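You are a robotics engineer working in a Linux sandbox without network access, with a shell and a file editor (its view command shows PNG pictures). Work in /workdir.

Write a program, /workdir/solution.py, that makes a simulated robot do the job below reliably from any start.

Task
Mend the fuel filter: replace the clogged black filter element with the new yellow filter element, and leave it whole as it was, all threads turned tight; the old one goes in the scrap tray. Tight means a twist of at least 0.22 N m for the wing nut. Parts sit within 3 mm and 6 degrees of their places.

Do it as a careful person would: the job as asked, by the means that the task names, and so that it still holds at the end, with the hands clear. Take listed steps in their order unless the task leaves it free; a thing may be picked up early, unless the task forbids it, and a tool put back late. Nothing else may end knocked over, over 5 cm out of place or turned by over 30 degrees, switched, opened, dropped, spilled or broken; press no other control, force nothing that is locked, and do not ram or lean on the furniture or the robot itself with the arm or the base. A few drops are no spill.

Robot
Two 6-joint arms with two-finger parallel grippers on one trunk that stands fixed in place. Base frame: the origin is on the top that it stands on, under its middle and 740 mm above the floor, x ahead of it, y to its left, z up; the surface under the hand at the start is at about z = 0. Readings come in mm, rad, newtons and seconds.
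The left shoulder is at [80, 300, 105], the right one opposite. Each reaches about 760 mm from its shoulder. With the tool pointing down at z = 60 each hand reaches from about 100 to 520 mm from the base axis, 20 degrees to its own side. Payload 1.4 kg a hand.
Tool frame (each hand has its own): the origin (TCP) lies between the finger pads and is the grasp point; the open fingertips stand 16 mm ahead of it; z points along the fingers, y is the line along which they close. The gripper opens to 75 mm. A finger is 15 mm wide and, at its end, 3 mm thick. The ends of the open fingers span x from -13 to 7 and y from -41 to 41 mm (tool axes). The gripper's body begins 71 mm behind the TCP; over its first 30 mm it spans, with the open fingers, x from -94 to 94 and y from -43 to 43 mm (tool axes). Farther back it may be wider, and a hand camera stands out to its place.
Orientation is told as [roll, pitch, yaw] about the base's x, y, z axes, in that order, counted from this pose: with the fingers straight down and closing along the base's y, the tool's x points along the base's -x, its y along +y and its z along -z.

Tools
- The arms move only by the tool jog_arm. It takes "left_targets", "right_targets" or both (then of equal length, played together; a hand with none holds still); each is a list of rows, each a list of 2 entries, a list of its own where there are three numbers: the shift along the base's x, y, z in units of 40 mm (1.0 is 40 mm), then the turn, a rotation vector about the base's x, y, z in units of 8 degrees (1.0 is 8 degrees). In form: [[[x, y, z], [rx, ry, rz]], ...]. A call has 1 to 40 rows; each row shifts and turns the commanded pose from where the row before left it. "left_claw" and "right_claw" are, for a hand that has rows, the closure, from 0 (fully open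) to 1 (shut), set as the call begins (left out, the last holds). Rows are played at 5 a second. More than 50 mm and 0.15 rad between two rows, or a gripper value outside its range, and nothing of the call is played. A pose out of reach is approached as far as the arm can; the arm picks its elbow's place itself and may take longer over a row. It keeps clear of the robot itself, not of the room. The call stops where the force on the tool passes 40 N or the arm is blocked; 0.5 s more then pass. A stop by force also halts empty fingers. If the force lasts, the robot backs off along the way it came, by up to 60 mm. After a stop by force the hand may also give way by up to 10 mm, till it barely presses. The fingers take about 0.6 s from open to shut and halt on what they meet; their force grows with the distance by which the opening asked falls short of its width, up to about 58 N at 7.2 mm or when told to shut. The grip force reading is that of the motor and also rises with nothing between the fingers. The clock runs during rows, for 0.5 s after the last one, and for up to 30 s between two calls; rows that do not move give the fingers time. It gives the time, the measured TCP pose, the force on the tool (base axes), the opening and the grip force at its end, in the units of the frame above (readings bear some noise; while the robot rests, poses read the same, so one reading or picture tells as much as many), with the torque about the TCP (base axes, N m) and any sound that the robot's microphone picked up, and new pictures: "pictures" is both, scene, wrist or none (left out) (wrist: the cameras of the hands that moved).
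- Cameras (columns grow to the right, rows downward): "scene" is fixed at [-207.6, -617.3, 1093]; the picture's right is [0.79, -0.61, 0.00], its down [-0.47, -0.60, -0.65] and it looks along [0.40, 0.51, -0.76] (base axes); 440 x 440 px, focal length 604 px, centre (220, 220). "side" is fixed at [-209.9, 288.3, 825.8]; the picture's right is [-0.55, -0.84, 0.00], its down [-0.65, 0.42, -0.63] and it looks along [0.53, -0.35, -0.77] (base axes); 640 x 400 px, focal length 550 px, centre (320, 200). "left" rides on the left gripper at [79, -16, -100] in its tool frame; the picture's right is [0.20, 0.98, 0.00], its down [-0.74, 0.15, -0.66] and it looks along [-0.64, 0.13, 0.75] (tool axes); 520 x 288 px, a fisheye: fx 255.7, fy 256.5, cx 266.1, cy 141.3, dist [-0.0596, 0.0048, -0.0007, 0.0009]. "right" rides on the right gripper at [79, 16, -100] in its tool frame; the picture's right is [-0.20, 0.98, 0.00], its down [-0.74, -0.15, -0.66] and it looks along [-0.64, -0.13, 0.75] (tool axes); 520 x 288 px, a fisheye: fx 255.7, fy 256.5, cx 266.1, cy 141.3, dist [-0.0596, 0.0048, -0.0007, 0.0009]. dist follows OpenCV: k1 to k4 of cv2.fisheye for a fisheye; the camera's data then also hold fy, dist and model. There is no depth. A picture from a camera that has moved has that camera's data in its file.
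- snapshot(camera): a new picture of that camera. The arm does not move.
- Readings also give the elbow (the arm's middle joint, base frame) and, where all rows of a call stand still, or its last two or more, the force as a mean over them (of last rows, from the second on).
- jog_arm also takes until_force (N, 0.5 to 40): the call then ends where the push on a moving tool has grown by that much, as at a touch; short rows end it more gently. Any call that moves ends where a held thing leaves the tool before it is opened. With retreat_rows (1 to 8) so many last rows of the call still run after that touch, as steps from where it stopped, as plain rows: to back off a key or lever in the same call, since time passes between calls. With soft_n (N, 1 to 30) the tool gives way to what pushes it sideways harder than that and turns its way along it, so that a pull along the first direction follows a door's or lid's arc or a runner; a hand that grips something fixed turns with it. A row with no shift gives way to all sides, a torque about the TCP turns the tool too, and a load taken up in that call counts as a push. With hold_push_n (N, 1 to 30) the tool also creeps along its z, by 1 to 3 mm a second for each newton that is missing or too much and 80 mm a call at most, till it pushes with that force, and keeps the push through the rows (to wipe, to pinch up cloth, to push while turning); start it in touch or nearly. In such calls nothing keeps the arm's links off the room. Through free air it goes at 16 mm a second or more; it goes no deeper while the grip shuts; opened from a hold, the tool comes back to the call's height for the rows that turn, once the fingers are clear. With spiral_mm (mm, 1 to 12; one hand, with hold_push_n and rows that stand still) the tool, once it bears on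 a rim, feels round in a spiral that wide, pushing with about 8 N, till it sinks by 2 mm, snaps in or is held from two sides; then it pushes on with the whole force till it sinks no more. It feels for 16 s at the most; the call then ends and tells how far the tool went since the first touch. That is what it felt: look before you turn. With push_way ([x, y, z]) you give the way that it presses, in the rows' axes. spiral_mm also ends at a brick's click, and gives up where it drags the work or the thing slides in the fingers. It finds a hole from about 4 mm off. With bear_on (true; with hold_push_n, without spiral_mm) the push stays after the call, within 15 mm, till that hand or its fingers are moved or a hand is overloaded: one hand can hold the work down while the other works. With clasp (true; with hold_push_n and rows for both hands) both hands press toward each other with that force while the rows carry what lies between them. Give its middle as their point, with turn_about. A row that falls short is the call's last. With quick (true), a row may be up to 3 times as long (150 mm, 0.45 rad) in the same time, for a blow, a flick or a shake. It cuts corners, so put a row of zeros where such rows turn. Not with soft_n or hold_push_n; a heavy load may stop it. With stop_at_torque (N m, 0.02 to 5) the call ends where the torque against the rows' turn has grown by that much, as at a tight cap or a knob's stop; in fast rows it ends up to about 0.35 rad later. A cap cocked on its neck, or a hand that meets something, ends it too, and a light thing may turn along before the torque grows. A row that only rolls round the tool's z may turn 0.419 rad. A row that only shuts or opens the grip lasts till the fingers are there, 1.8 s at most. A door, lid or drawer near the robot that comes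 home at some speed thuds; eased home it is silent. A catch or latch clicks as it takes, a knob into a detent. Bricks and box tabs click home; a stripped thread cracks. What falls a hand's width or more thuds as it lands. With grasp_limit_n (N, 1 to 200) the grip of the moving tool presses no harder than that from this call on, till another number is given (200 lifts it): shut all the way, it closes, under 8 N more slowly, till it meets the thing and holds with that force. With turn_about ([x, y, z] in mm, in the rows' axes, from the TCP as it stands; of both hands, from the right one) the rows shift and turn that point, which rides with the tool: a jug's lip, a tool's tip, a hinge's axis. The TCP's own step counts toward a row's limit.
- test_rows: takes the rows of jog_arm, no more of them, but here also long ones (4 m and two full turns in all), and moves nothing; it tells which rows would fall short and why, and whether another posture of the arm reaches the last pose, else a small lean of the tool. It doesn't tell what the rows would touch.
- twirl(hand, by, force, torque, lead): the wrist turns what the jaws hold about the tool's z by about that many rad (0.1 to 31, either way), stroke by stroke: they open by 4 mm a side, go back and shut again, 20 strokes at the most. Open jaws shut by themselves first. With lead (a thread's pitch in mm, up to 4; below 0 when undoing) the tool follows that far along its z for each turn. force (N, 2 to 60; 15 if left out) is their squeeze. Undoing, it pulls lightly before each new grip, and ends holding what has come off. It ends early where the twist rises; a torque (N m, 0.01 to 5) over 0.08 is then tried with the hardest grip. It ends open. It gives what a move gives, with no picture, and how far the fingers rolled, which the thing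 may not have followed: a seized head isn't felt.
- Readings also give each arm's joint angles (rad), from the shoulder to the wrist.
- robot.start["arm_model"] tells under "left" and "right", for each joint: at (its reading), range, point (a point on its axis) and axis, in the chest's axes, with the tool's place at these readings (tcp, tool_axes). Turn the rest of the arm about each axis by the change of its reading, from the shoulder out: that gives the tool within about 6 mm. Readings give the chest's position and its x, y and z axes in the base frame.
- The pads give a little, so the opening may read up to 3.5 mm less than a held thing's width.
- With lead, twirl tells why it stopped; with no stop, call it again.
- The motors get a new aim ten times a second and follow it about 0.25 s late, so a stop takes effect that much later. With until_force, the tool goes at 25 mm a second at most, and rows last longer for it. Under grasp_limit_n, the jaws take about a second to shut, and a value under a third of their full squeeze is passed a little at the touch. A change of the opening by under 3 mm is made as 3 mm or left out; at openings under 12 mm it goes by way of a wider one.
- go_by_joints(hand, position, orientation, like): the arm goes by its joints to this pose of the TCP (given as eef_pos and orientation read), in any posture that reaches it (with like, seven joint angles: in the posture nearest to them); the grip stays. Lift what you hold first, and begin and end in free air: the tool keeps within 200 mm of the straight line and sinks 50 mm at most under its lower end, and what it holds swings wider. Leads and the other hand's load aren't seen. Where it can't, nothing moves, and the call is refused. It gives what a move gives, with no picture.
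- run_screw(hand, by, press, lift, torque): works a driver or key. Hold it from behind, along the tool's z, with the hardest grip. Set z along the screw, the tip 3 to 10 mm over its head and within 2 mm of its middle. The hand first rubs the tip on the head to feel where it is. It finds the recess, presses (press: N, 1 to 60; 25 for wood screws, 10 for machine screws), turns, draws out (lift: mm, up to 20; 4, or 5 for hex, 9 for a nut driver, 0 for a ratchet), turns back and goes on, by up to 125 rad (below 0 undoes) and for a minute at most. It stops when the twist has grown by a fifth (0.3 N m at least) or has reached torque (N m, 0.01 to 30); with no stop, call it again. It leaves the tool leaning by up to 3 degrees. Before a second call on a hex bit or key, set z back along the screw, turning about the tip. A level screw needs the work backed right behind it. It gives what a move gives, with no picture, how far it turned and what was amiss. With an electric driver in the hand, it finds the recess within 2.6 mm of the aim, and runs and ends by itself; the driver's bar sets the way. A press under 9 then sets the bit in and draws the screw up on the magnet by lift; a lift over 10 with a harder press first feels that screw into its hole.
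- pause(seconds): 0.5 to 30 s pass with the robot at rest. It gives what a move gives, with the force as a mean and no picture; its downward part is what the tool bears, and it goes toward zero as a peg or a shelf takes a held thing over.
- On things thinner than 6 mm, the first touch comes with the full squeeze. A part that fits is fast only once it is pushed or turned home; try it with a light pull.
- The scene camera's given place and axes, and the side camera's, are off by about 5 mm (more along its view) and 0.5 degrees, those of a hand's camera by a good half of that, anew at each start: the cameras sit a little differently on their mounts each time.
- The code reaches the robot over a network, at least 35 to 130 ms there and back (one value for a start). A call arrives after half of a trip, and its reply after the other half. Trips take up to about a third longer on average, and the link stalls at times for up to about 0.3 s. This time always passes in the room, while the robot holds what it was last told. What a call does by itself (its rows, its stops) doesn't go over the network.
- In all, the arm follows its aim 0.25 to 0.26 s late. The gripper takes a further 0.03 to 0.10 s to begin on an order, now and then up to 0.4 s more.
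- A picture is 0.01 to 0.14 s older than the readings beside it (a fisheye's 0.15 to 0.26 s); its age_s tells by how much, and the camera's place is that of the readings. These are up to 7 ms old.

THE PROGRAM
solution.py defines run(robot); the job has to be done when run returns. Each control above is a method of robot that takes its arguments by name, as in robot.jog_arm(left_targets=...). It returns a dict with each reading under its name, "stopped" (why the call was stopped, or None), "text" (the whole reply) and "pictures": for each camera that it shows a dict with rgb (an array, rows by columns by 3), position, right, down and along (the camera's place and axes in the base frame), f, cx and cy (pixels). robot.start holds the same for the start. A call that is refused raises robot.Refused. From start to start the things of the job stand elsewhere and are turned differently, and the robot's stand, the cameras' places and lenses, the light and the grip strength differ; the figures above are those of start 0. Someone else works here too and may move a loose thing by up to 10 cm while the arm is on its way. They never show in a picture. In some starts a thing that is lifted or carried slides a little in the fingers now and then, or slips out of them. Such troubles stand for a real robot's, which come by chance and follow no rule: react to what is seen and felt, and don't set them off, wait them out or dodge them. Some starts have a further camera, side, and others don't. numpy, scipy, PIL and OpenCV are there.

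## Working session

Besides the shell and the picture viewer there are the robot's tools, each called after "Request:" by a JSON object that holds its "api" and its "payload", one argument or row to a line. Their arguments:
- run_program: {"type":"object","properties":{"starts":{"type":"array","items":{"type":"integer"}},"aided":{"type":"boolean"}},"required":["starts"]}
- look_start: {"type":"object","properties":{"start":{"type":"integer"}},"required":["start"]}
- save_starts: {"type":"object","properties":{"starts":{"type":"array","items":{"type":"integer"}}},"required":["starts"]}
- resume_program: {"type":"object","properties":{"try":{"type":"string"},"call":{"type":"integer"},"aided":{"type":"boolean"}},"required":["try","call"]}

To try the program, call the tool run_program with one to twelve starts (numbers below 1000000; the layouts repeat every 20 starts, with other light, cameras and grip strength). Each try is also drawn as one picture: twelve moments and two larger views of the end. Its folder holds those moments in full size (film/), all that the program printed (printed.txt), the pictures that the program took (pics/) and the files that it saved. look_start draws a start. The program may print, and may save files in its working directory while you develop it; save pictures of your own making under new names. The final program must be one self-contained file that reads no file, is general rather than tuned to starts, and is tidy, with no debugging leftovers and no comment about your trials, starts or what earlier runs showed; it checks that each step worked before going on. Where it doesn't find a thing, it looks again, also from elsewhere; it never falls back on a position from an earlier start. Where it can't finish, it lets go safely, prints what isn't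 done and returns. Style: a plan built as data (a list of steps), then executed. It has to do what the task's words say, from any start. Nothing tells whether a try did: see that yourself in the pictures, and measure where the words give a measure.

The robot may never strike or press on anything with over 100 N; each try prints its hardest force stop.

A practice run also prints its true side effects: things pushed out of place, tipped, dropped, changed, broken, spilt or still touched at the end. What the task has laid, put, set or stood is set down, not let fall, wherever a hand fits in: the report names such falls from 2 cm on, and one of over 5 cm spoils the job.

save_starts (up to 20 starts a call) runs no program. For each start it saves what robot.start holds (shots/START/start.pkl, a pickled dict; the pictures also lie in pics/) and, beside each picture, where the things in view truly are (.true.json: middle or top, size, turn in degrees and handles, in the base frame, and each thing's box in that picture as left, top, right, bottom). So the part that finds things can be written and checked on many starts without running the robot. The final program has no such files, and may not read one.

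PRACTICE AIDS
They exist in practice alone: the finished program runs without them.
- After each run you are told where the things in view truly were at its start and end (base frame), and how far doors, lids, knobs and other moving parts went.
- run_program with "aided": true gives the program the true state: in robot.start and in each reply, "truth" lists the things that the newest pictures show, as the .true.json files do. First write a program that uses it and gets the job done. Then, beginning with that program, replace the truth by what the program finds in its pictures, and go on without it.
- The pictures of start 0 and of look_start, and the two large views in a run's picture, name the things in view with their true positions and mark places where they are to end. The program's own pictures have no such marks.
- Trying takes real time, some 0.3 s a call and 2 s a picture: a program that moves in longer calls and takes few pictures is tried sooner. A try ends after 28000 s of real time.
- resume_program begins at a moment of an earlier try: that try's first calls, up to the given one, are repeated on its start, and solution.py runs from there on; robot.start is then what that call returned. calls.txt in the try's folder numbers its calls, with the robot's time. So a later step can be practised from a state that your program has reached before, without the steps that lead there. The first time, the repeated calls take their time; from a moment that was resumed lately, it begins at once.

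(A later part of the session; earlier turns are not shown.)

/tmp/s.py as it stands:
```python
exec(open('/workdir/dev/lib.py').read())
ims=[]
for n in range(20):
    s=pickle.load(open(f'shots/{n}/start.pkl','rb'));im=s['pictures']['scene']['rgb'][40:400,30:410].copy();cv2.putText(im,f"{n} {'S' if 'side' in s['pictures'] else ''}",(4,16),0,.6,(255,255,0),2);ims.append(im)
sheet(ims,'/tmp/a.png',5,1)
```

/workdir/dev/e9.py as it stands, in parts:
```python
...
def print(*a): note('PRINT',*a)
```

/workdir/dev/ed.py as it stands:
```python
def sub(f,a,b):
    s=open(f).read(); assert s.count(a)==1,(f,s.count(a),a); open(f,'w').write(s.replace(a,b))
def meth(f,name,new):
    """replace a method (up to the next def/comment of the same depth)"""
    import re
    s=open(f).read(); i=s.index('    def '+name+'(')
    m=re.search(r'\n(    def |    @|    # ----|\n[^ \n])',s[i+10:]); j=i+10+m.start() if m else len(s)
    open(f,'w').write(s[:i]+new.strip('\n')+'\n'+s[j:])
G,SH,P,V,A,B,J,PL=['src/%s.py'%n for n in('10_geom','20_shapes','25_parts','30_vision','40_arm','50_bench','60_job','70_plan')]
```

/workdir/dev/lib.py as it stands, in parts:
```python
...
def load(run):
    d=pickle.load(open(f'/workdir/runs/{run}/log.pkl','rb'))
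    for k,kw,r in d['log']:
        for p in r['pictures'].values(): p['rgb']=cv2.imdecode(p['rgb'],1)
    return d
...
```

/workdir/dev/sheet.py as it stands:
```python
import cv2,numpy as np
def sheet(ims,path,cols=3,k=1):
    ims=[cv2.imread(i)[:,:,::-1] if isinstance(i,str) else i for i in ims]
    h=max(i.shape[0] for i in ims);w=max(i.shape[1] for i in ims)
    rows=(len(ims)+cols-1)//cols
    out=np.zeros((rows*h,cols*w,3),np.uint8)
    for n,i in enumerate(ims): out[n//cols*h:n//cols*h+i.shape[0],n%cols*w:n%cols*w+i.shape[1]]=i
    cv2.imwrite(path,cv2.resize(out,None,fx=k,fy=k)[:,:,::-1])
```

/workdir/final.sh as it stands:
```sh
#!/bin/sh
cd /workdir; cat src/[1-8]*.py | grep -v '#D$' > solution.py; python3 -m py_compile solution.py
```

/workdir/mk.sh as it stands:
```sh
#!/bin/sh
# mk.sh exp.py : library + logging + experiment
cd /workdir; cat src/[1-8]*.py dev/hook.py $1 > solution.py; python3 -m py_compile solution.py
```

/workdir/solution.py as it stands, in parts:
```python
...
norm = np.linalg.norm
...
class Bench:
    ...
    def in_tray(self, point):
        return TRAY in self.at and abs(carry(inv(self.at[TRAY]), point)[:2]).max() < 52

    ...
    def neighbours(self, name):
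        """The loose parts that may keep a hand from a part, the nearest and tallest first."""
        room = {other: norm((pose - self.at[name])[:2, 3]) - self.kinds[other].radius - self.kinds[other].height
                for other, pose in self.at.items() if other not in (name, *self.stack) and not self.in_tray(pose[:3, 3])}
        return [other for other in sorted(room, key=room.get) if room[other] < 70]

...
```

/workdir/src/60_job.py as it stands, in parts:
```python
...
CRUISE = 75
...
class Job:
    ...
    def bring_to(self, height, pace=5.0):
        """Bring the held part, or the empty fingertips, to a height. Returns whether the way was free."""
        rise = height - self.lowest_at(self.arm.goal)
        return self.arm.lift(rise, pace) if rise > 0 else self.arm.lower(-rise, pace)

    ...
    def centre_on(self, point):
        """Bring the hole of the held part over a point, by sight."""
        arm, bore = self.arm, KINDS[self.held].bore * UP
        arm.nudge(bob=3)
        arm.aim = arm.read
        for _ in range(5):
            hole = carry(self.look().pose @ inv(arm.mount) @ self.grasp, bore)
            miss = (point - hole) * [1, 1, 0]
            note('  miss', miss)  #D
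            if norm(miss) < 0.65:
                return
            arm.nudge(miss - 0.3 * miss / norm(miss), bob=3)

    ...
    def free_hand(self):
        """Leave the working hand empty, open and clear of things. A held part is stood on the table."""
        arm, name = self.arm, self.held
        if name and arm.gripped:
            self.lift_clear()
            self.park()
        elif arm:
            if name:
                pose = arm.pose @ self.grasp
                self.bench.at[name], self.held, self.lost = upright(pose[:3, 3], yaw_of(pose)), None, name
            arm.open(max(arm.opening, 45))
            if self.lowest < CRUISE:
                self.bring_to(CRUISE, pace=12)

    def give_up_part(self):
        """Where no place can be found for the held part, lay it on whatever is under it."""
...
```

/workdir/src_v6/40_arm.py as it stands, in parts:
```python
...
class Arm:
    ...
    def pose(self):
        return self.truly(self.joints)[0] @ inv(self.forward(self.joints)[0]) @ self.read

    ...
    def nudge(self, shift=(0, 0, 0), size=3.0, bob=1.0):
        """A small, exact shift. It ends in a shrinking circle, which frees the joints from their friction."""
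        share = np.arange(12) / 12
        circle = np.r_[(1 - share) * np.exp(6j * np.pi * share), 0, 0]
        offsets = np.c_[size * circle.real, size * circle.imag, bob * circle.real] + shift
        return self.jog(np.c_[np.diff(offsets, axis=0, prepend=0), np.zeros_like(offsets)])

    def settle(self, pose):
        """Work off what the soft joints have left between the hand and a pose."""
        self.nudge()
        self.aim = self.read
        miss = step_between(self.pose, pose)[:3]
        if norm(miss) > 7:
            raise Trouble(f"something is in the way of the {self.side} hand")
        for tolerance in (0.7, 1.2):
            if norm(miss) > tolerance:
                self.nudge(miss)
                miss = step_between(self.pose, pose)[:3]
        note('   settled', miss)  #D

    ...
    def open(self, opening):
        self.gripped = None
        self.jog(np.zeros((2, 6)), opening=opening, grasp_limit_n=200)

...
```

```bash
cd /workdir && grep -v "cand\|down \|self\|twist\|stroke\|would fall" runs/041_start133/out.txt | sed 's/grasp \[[^]]*\]/grasp/' | cut -c1-260 | head -60; grep -c "would fall" runs/041_start133/out.txt
```

```text
[4] STEP put the new element on the stud
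[5]    lowered -0 0.0 0.0
[6]    grasp 0.20 [  6.     1.87 -16.49  -0.07  -7.97   6.14] 0.57 19.2 SLID err [ 2.6 -1.1  0.5] tilt 10/9
[9]   spot [133.73  51.89   0.  ] 0.04 [0]
[12]    grasp 0.26 [ 8.59 -0.26  0.05 -0.1  -9.23  1.21] 0.54 4.9 SLID err [-0.2 -0.3  0.1] tilt 10/8
[12]   clutter 0.000
[22]    lowered 71 1.5 2.4
[29]    grasp 0.25 [-7.09 -0.78 -2.13  0.03  8.24 -3.92] 0.45 4.8 SLID err [ 1.7  1.6 -1.8] tilt 7/4
[29]    height 2.8
[33]    sight new element [-3.03 -2.44  0.37 -0.05 -0.12  0.  ] 0.52 216 z 0.37 yaw 79 err [-1.5  1.8  0.4] tilt 0/0
[70]   hold right 0.2 [0 0]
[72]    sight new element [ 0.94 -0.79  0.26  0.08 -0.17  0.01] 0.50 207 z 0.63 yaw 75 err [-0.6  1.   0.6] tilt 0/0
[77]    HELD UP 1.5 16.1 [164.84  30.15  71.19]
[130]   hold right 0.2 [0.4 0. ]
[132]    sight new element [ 0.39 -0.36  0.05  0.3  -0.03  0.01] 0.56 214 z 0.68 yaw 98 err [-0.1  0.5  0.7] tilt 0/0
[137]    HELD UP 1.5 13.4 [169.07  29.63  69.13]
[190]   hold right 0.2 [-0.4  0. ]
[192]    sight new element [-0.76 -0.24 -0.08  0.02 -0.2   0.01] 0.53 210 z 0.60 yaw 52 err [-0.9  0.4  0.6] tilt 0/0
[196]    HELD UP 1.5 9.6 [162.93  30.39  71.74]
[284]   hold right 0.2 [-0.8  0. ]
[286]    sight new element [-0.32  0.24 -0.39 -0.01 -0.18  0.  ] 0.61 213 z 0.22 yaw 29 err [-1.3  0.6  0.2] tilt 0/0
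[290]    HELD UP 1.5 9.6 [161.57  32.15  71.19]
[386]   hold right 0.2 [-1.2  0. ]
[388]    sight new element [-0.   -0.43  0.28 -0.04 -0.16  0.01] 0.57 215 z 0.50 yaw 6 err [-1.2  0.2  0.5] tilt 0/0
[392]    HELD UP 1.5 9.6 [163.04  35.38  71.05]
[488]   hold right 0.2 [1.6 0. ]
[490]    sight new element [-0.29  1.88 -0.67  0.07  0.18  0.01] 0.50 226 z -0.17 yaw 167 err [-1.4  1.  -0.2] tilt 0/0
[496]    lowered 39 1.5 4.8
[498] TROUBLE something is in the way of the right hand
[498] cpu 12.922060761000001
369
```

```bash
cd /workdir && python - <<'E'
exec(open('dev/lib.py').read())
d=load('041_start133')
for i in list(range(70,79))+list(range(489,498)):
    k,kw,r=d['log'][i]
    if k=='jog_arm': print(i+1,r['right_eef_pos'],r['right_orientation'],r['right_contact_force'],r['right_wrist_torque'],r['right_gripper_width'])
ims=[d['log'][i][2]['pictures']['right']['rgb'] for i in (71,131,489)]
sheet(ims,'/tmp/a.png',3,1)
E
grep "would fall" runs/041_start133/out.txt | sed -n '1p;10p;30p' | cut -c1-250
```

```text
71 [174.5, 10.4, 85.6] [-0.071, -0.127, 1.356] [0.5, 2.0, 0.6] [0.0, -0.02, -0.03] 74.9
72 [174.5, 10.4, 85.6] [-0.071, -0.127, 1.356] [0.0, 2.2, 0.3] [0.0, 0.0, 0.0] 74.9
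73 [177.3, 16.8, 87.8] [-0.075, -0.14, 1.354] [-0.3, -1.8, -0.6] [0.03, 0.0, -0.06] 74.9
74 [176.9, 17.8, 82.1] [-0.073, -0.141, 1.356] [0.1, 0.5, 0.6] [0.0, -0.01, -0.04] 74.9
75 [177.0, 17.5, 74.2] [-0.073, -0.14, 1.356] [-0.6, 0.0, 0.7] [-0.02, 0.0, -0.03] 74.9
76 [176.9, 17.6, 71.0] [-0.073, -0.141, 1.356] [0.8, 0.7, 4.6] [0.12, 0.09, 0.0] 74.9
77 [176.8, 17.6, 70.6] [-0.073, -0.145, 1.356] [1.2, 3.6, 12.3] [0.01, 0.4, 0.01] 74.9
78 [177.0, 17.5, 70.9] [-0.073, -0.147, 1.356] [-1.0, -0.7, 0.7] [-0.01, 0.08, -0.01] 74.9
79 [177.0, 17.5, 70.9] [-0.073, -0.147, 1.356] [0.4, -1.4, 2.3] [0.0, 0.03, -0.02] 74.9
490 [187.3, 19.4, 86.7] [-0.021, -0.185, 2.939] [0.5, 0.3, -1.2] [0.02, -0.05, 0.01] 74.9
491 [181.6, 21.8, 88.5] [-0.023, -0.185, 2.939] [2.2, 2.5, -0.4] [0.08, -0.03, 0.04] 74.9
492 [182.1, 21.5, 83.3] [-0.024, -0.185, 2.939] [0.4, 0.2, -0.3] [-0.06, 0.01, 0.02] 74.9
493 [181.5, 22.3, 75.9] [-0.028, -0.185, 2.941] [-0.6, 1.1, 0.1] [-0.02, -0.03, -0.01] 74.9
494 [181.4, 22.1, 68.6] [-0.026, -0.185, 2.941] [0.1, -0.6, 0.1] [-0.02, -0.01, -0.01] 74.9
495 [181.2, 21.9, 59.9] [-0.026, -0.185, 2.941] [0.1, -0.5, 0.7] [-0.05, -0.04, 0.01] 74.9
496 [181.3, 22.2, 53.0] [-0.026, -0.185, 2.941] [0.1, -1.6, 0.4] [-0.01, -0.01, 0.01] 74.9
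497 [181.3, 22.2, 53.0] [-0.026, -0.185, 2.941] [-0.1, -0.4, 0.9] [0.0, -0.01, -0.04] 74.9
498 [180.9, 21.9, 50.2] [-0.021, -0.185, 2.939] [-0.3, -1.0, -0.7] [0.0, -0.01, -0.05] 74.9
[7]    >> ['right hand would fall short: row 2 (row 2: joint 4 at its end (1 is at the shoulder); short by 12.0 mm and 0.07 rad; another posture of the arm reaches the last pose)']
[43]    >> ['left hand would fall short: row 2, 3, 4 (row 2: the arm would meet the other arm; short by 88.0 mm and 0.75 rad; no clear posture reaches the last pose from here)']
[65]    >> ['left hand would fall short: row 2, 3, 4 (row 2: the arm would meet the other arm; short by 79.0 mm and 0.593 rad; no clear posture reaches the last pose from here; it does with the tool turned by [-0.401, -0.332, 0.087] rad about the bas
```

View /tmp/a.png

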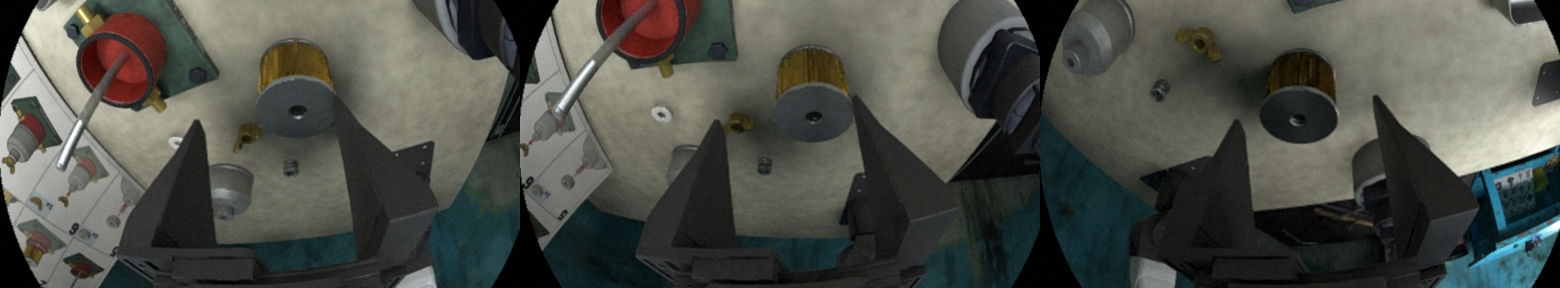

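```bash
cd /workdir && python - <<'E'
exec(open('dev/ed.py').read())
sub(A,'''    def settle(self, pose):
        """Work off what the soft joints have left between the hand and a pose."""
        self.nudge()
        self.aim = self.read
''','''    def relax(self, bob=1.0):
        """In free air, find where the hand is being pulled toward: there it rests once its joints are free."""
        self.nudge(bob=bob)
        self.aim = self.read

    def settle(self, pose):
        """Work off what the soft joints have left between the hand and a pose."""
        self.relax()
''')
sub(J,'''        arm.nudge(bob=3)
        arm.aim = arm.read
''','''        arm.relax(bob=3)
''')
sub(J,'''                self.bring_to(CRUISE, pace=12)
''','''                self.bring_to(CRUISE, pace=12)
                arm.relax()
''')
E
./mk.sh dev/e12.py
```

```text
(no output)
```

Request:
{"api": "resume_program", "payload": {
  "try": "037_start133",
  "call": 349,
  "aided": true
}}

```text
start 133: the program ran to its end; ended at 1438 s after 512 calls; force stops 0; side effects: none; picture: runs/042_start133/film.png
truly, at the start (base frame, mm): yellow filter element middle [129.0, 107.0, 25.0], turned 172.0 degrees; filter lid middle [253.0, -38.0, 73.0], turned -94.0 degrees; nylon sealing washer middle [253.0, -38.0, 105.0], turned -94.0 degrees; wing nut middle [253.0, -38.0, 120.0], turned -94.0 degrees; scrap top [227.0, -181.0, 4.0], turned -88.0 degrees; pump barrel middle [312.0, -309.0, 36.0], turned -94.0 degrees; pump barrel middle [267.0, -306.0, 36.0], turned -94.0 degrees; pump barrel middle [222.0, -303.0, 36.0], turned -94.0 degrees; delivery valve middle [308.0, -365.0, 23.0], turned -94.0 degrees; delivery valve middle [263.0, -362.0, 23.0], turned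 -94.0 degrees; parts board middle [239.0, -382.0, 22.0], turned -94.0 degrees; delivery valve middle [218.0, -359.0, 23.0], turned -94.0 degrees; pump barrel middle [177.0, -300.0, 36.0], turned -94.0 degrees; copper washer middle [305.0, -417.0, 21.0], turned -94.0 degrees; copper washer middle [260.0, -414.0, 21.0], turned -94.0 degrees; delivery valve middle [174.0, -356.0, 23.0], turned -94.0 degrees
truly, at the end (base frame, mm): element spring middle [254.0, -37.0, 76.0], turned -157.0 degrees; filter lid middle [253.0, -37.0, 73.0], turned -94.0 degrees; nylon sealing washer middle [253.0, -37.0, 105.0], turned -96.0 degrees; wing nut middle [253.0, -38.0, 120.0], turned -127.0 degrees; clogged black filter element middle [228.0, -181.0, 29.0], turned -112.0 degrees; scrap top [227.0, -181.0, 4.0], turned -88.0 degrees; pump barrel middle [267.0, -306.0, 36.0], turned -94.0 degrees; pump barrel middle [312.0, -309.0, 36.0], turned -94.0 degrees; pump barrel middle [222.0, -303.0, 36.0], turned -94.0 degrees; delivery valve middle [263.0, -362.0, 23.0], turned -94.0 degrees; delivery valve middle [308.0, -365.0, 23.0], turned -94.0 degrees; delivery valve middle [218.0, -359.0, 23.0], turned -94.0 degrees; parts board middle [239.0, -382.0, 22.0], turned -94.0 degrees; copper washer middle [260.0, -414.0, 21.0], turned -94.0 degrees; pump barrel middle [177.0, -300.0, 36.0], turned -94.0 degrees; copper washer middle [305.0, -417.0, 21.0], turned -94.0 degrees
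Trouble in 'put the new element on the stud': the hand does not get down to the new element
Done
```

Request:
{"api": "resume_program", "payload": {
  "try": "037_start133",
  "call": 347,
  "aided": true
}}

```text
start 133: the program ran to its end; ended at 1342 s after 367 calls; force stops 0; side effects: none; picture: runs/043_start133/film.png
truly, at the start (base frame, mm): yellow filter element middle [129.0, 107.0, 25.0], turned 172.0 degrees; filter lid middle [253.0, -38.0, 73.0], turned -94.0 degrees; nylon sealing washer middle [253.0, -38.0, 105.0], turned -94.0 degrees; wing nut middle [253.0, -38.0, 120.0], turned -94.0 degrees; scrap top [227.0, -181.0, 4.0], turned -88.0 degrees; pump barrel middle [312.0, -309.0, 36.0], turned -94.0 degrees; pump barrel middle [267.0, -306.0, 36.0], turned -94.0 degrees; pump barrel middle [222.0, -303.0, 36.0], turned -94.0 degrees; delivery valve middle [308.0, -365.0, 23.0], turned -94.0 degrees; delivery valve middle [263.0, -362.0, 23.0], turned -94.0 degrees; parts board middle [239.0, -382.0, 22.0], turned -94.0 degrees; delivery valve middle [218.0, -359.0, 23.0], turned -94.0 degrees; pump barrel middle [177.0, -300.0, 36.0], turned -94.0 degrees; copper washer middle [305.0, -417.0, 21.0], turned -94.0 degrees; copper washer middle [260.0, -414.0, 21.0], turned -94.0 degrees; delivery valve middle [174.0, -356.0, 23.0], turned -94.0 degrees
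truly, at the end (base frame, mm): element spring middle [253.0, -37.0, 76.0], turned -156.0 degrees; filter lid middle [253.0, -37.0, 73.0], turned -94.0 degrees; nylon sealing washer middle [252.0, -37.0, 105.0], turned -96.0 degrees; wing nut middle [253.0, -38.0, 120.0], turned -128.0 degrees; clogged black filter element middle [228.0, -181.0, 29.0], turned -112.0 degrees; scrap top [227.0, -181.0, 4.0], turned -88.0 degrees; pump barrel middle [267.0, -306.0, 36.0], turned -94.0 degrees; pump barrel middle [312.0, -309.0, 36.0], turned -94.0 degrees; pump barrel middle [222.0, -303.0, 36.0], turned -94.0 degrees; delivery valve middle [263.0, -362.0, 23.0], turned -94.0 degrees; delivery valve middle [308.0, -365.0, 23.0], turned -94.0 degrees; delivery valve middle [218.0, -359.0, 23.0], turned -94.0 degrees; parts board middle [239.0, -382.0, 22.0], turned -94.0 degrees; copper washer middle [260.0, -414.0, 21.0], turned -94.0 degrees; pump barrel middle [177.0, -300.0, 36.0], turned -94.0 degrees; copper washer middle [305.0, -417.0, 21.0], turned -94.0 degrees
Done
```

```bash
cd /workdir && grep -v "cand\|down \|self\|twist\|stroke\|would fall" runs/043_start133/out.txt | sed 's/grasp \[[^]]*\]/grasp/' | cut -c1-200 | head -24
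```

```text
[4] STEP put the new element on the stud
[6]    grasp 0.45 [-0.15 -0.14  0.14 -0.02  0.02 -0.59] 0.46 0.4  err [ 0.8  3.2 -0.8] tilt 2/0
[8]    grasp 0.18 [ -0.7    0.54 -17.06  -0.2    1.59  -0.05] 0.45 20.3 SLID err [ 1.6 -0.5 -0.7] tilt 1/1
[10]    grasp 0.55 [ 0.03  0.01  0.02  0.   -0.05  0.11] 0.55 0.1  err [ 1.1 -0.6 -0.8] tilt 2/1
[13]    lowered 8 1.5 4.0
[15]    grasp 0.52 [-0.05  0.01  0.06  0.01 -0.04  0.2 ] 0.52 0.1  err [ 0.  -0.3 -0.1] tilt 2/1
[15]   miss [-1.63 -3.27 -0.  ]
[17]    grasp 0.54 [ 0.16 -0.04 -0.07 -0.01 -0.11 -0.24] 0.54 0.2  err [ 0.9  0.5 -0.3] tilt 3/1
[17]   miss [-0.43 -0.46 -0.  ]
[19]    lowered 15 0.8 -1.2
[19]   first -6.53 0
[20]   enter -6.54 2.5 [-0.1, 0.8, -0.3] [ 0.16 -0.59 -0.48]
[21]    lowered 8 -0.5 0.0
[33]    lowered 91 -0.4 4.3
[40]    sight new element [ 0.05 -1.15  0.13  0.22 -0.04 -0.  ] 0.63 125 z 18.13 yaw 56 err [ 0.  -0.2  0.1] tilt 0/0
[40] STEP put the spring on the stud
[44]   hold left 0.1 [0.4 0. ]
[52]    lowered 41 0.2 1.5
[53]    sight spring [-3.49 -3.78 -0.06  0.   -0.    0.  ] 0.06 87 z -0.06 yaw -19 err [-14.  -70.2  -0.1] tilt 0/0
[65]   locate spring 0 err [-1.3  0.7 -0. ] tilt 0/0
[71]   hold left 0.1 [0.8 0. ]
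[78]    lowered 41 0.8 0.9
[79]    sight spring [ 2.97  1.77  0.11 -0.02  0.01 -0.  ] 0.43 87 z 0.11 yaw 24 err [1.6 2.5 0.1] tilt 0/0
[84]    lowered 30 -0.9 2.3
```

```bash
cd /workdir && python - <<'E'
exec(open('dev/ed.py').read())
sub(B,'''        room = {other: norm((pose - self.at[name])[:2, 3]) - self.kinds[other].radius - self.kinds[other].height
                for other, pose in self.at.items() if other not in (name, *self.stack) and not self.in_tray(pose[:3, 3])}
''','''        room = {other: norm((at - self.at[name])[:2, 3]) - self.kinds[other].radius - self.kinds[other].height
                for other, at in self.at.items() if other not in (name, *self.stack) and not self.in_tray(at[:3, 3])}
''')
E
./final.sh && awk 'length>120' solution.py; diff solution_v6.py solution.py; rm -rf src_v7; cp -r src src_v7; cp solution.py solution_v7.py; python -m pyflakes solution.py 2>&1 | head
```

```text
745a746,750
>     def relax(self, bob=1.0):
>         """In free air, find where the hand is being pulled toward: there it rests once its joints are free."""
>         self.nudge(bob=bob)
>         self.aim = self.read
> 
748,749c753
<         self.nudge()
<         self.aim = self.read
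---
>         self.relax()
947a952,957
>     def neighbours(self, name):
>         """The loose parts that may keep a hand from a part, the nearest and tallest first."""
>         room = {other: norm((at - self.at[name])[:2, 3]) - self.kinds[other].radius - self.kinds[other].height
>                 for other, at in self.at.items() if other not in (name, *self.stack) and not self.in_tray(at[:3, 3])}
>         return [other for other in sorted(room, key=room.get) if room[other] < 70]
> 
963c973
<         circles = [post[:2] for post in self.posts([name])] + [(spot, 45) for spot in self.shunned]
---
>         circles = [post[:2] for post in self.posts([name])] + self.shunned
1055,1056c1065,1070
<         near, far = (view.fit(kind.shape, hand @ self.first_grasp, axes @ spread(*s) @ axes.T, carry(hand, FINGERTIP))
<                      for s in ((0.9, 0.5, 0.5, 0.005, 0.02, 0.1), (1.2, 0.5, 4, 0.005, kind.height / 700, 0.1)))
---
>         firm, loose = spread(0.9, 0.5, 0.5, 0.005, 0.02, 0.1), spread(1.2, 0.5, 4, 0.005, kind.height / 700, 0.1)
>         near, far, deep = (
>             view.fit(kind.shape, raised(hand @ self.first_grasp, -slide), axes @ prior @ axes.T, carry(hand, FINGERTIP))
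>             for slide, prior in ((0, firm), (0, loose), (self.leeway, loose)))
>         if deep.score > far.score + 0.08:
>             far = deep
1146c1160
<             w[2] += max(self.bench.overlap(points, 10), floor - points[:, 2].min())
---
>             w[2] += max(self.bench.overlap(points - self.leeway * UP, 10), floor - points[:, 2].min())
1243a1258,1262
>     def any_hold(self, name):
>         """A hold on a part where it is, or None. A toppled part is held at a slant."""
>         leans = SLANTS if self.kinds[name].tilt else SLANTS[::-1]
>         return self.choose_hold(name, [self.site_of(name)], self.ready, leans)
> 
1245,1247c1264,1266
<         """A hold with which a part can be put at goal, or else any hold. A toppled part is held at a slant."""
<         sites, toppled = [self.site_of(name), Site(goal)], self.kinds[name].tilt
<         hold = not toppled and self.choose_hold(name, sites, self.ready, LEANS[:8])
---
>         """A hold with which a part can be put at goal, or else any hold, for which room is made if need be."""
>         sites, standing = [self.site_of(name), Site(goal)], not self.kinds[name].tilt
>         hold = standing and self.choose_hold(name, sites, self.ready, LEANS[:8])
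1250,1251c1269,1270
<             hold = (not toppled and self.choose_hold(name, sites, self.ready, LEANS[:8])
<                     or self.choose_hold(name, sites[:1], self.ready, SLANTS if toppled else SLANTS[::-1]))
---
>             self.make_room(name)
>             hold = standing and self.choose_hold(name, sites, self.ready, LEANS[:8]) or self.any_hold(name)
1270a1290,1296
>     def leeway(self):
>         """The slide to allow for: most of what the fingers have of the held part."""
>         if not self.held:
>             return 0.0
>         return 0.7 * np.clip(KINDS[self.held].height - carry(inv(self.grasp), FINGERTIP)[2], 0, 20)
> 
>     @property
1290c1316
<     def carry_over(self, place):
---
>     def carry_over(self, place, spare=0.0):
1294c1320
<         foot = np.r_[place[:2], OVER_STUD if self.bench.on_stud(place) else CRUISE]
---
>         foot = np.r_[place[:2], spare + (OVER_STUD if self.bench.on_stud(place) else CRUISE)]
1446c1472
<             self.bench.shunned.append(spot)
---
>             self.bench.shunned.append((spot, 45))
1453a1480,1489
>     def make_room(self, name):
>         """Move the loose parts round a part farther off, one by one, till a hand gets at it."""
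>         for other in self.bench.neighbours(name):
>             if not self.any_hold(name) and self.any_hold(other):
>                 self.bench.shunned.append((self.site_of(name).foot, 90))
>                 self.pick(other, self.site_of(other).foot)
>                 self.lift_clear()
>                 self.park()
>                 self.rest()
> 
1465,1466c1501
<         arm.nudge(bob=3)
<         arm.aim = arm.read
---
>         arm.relax(bob=3)
1593a1629
>                 arm.relax()
1695,1696c1731,1733
<         self.carry_over(place)
<         self.look()
---
>         for spare in (self.leeway, 0.0):
>             self.carry_over(place, spare)
>             self.look()
python3.13: No module named pyflakes
```

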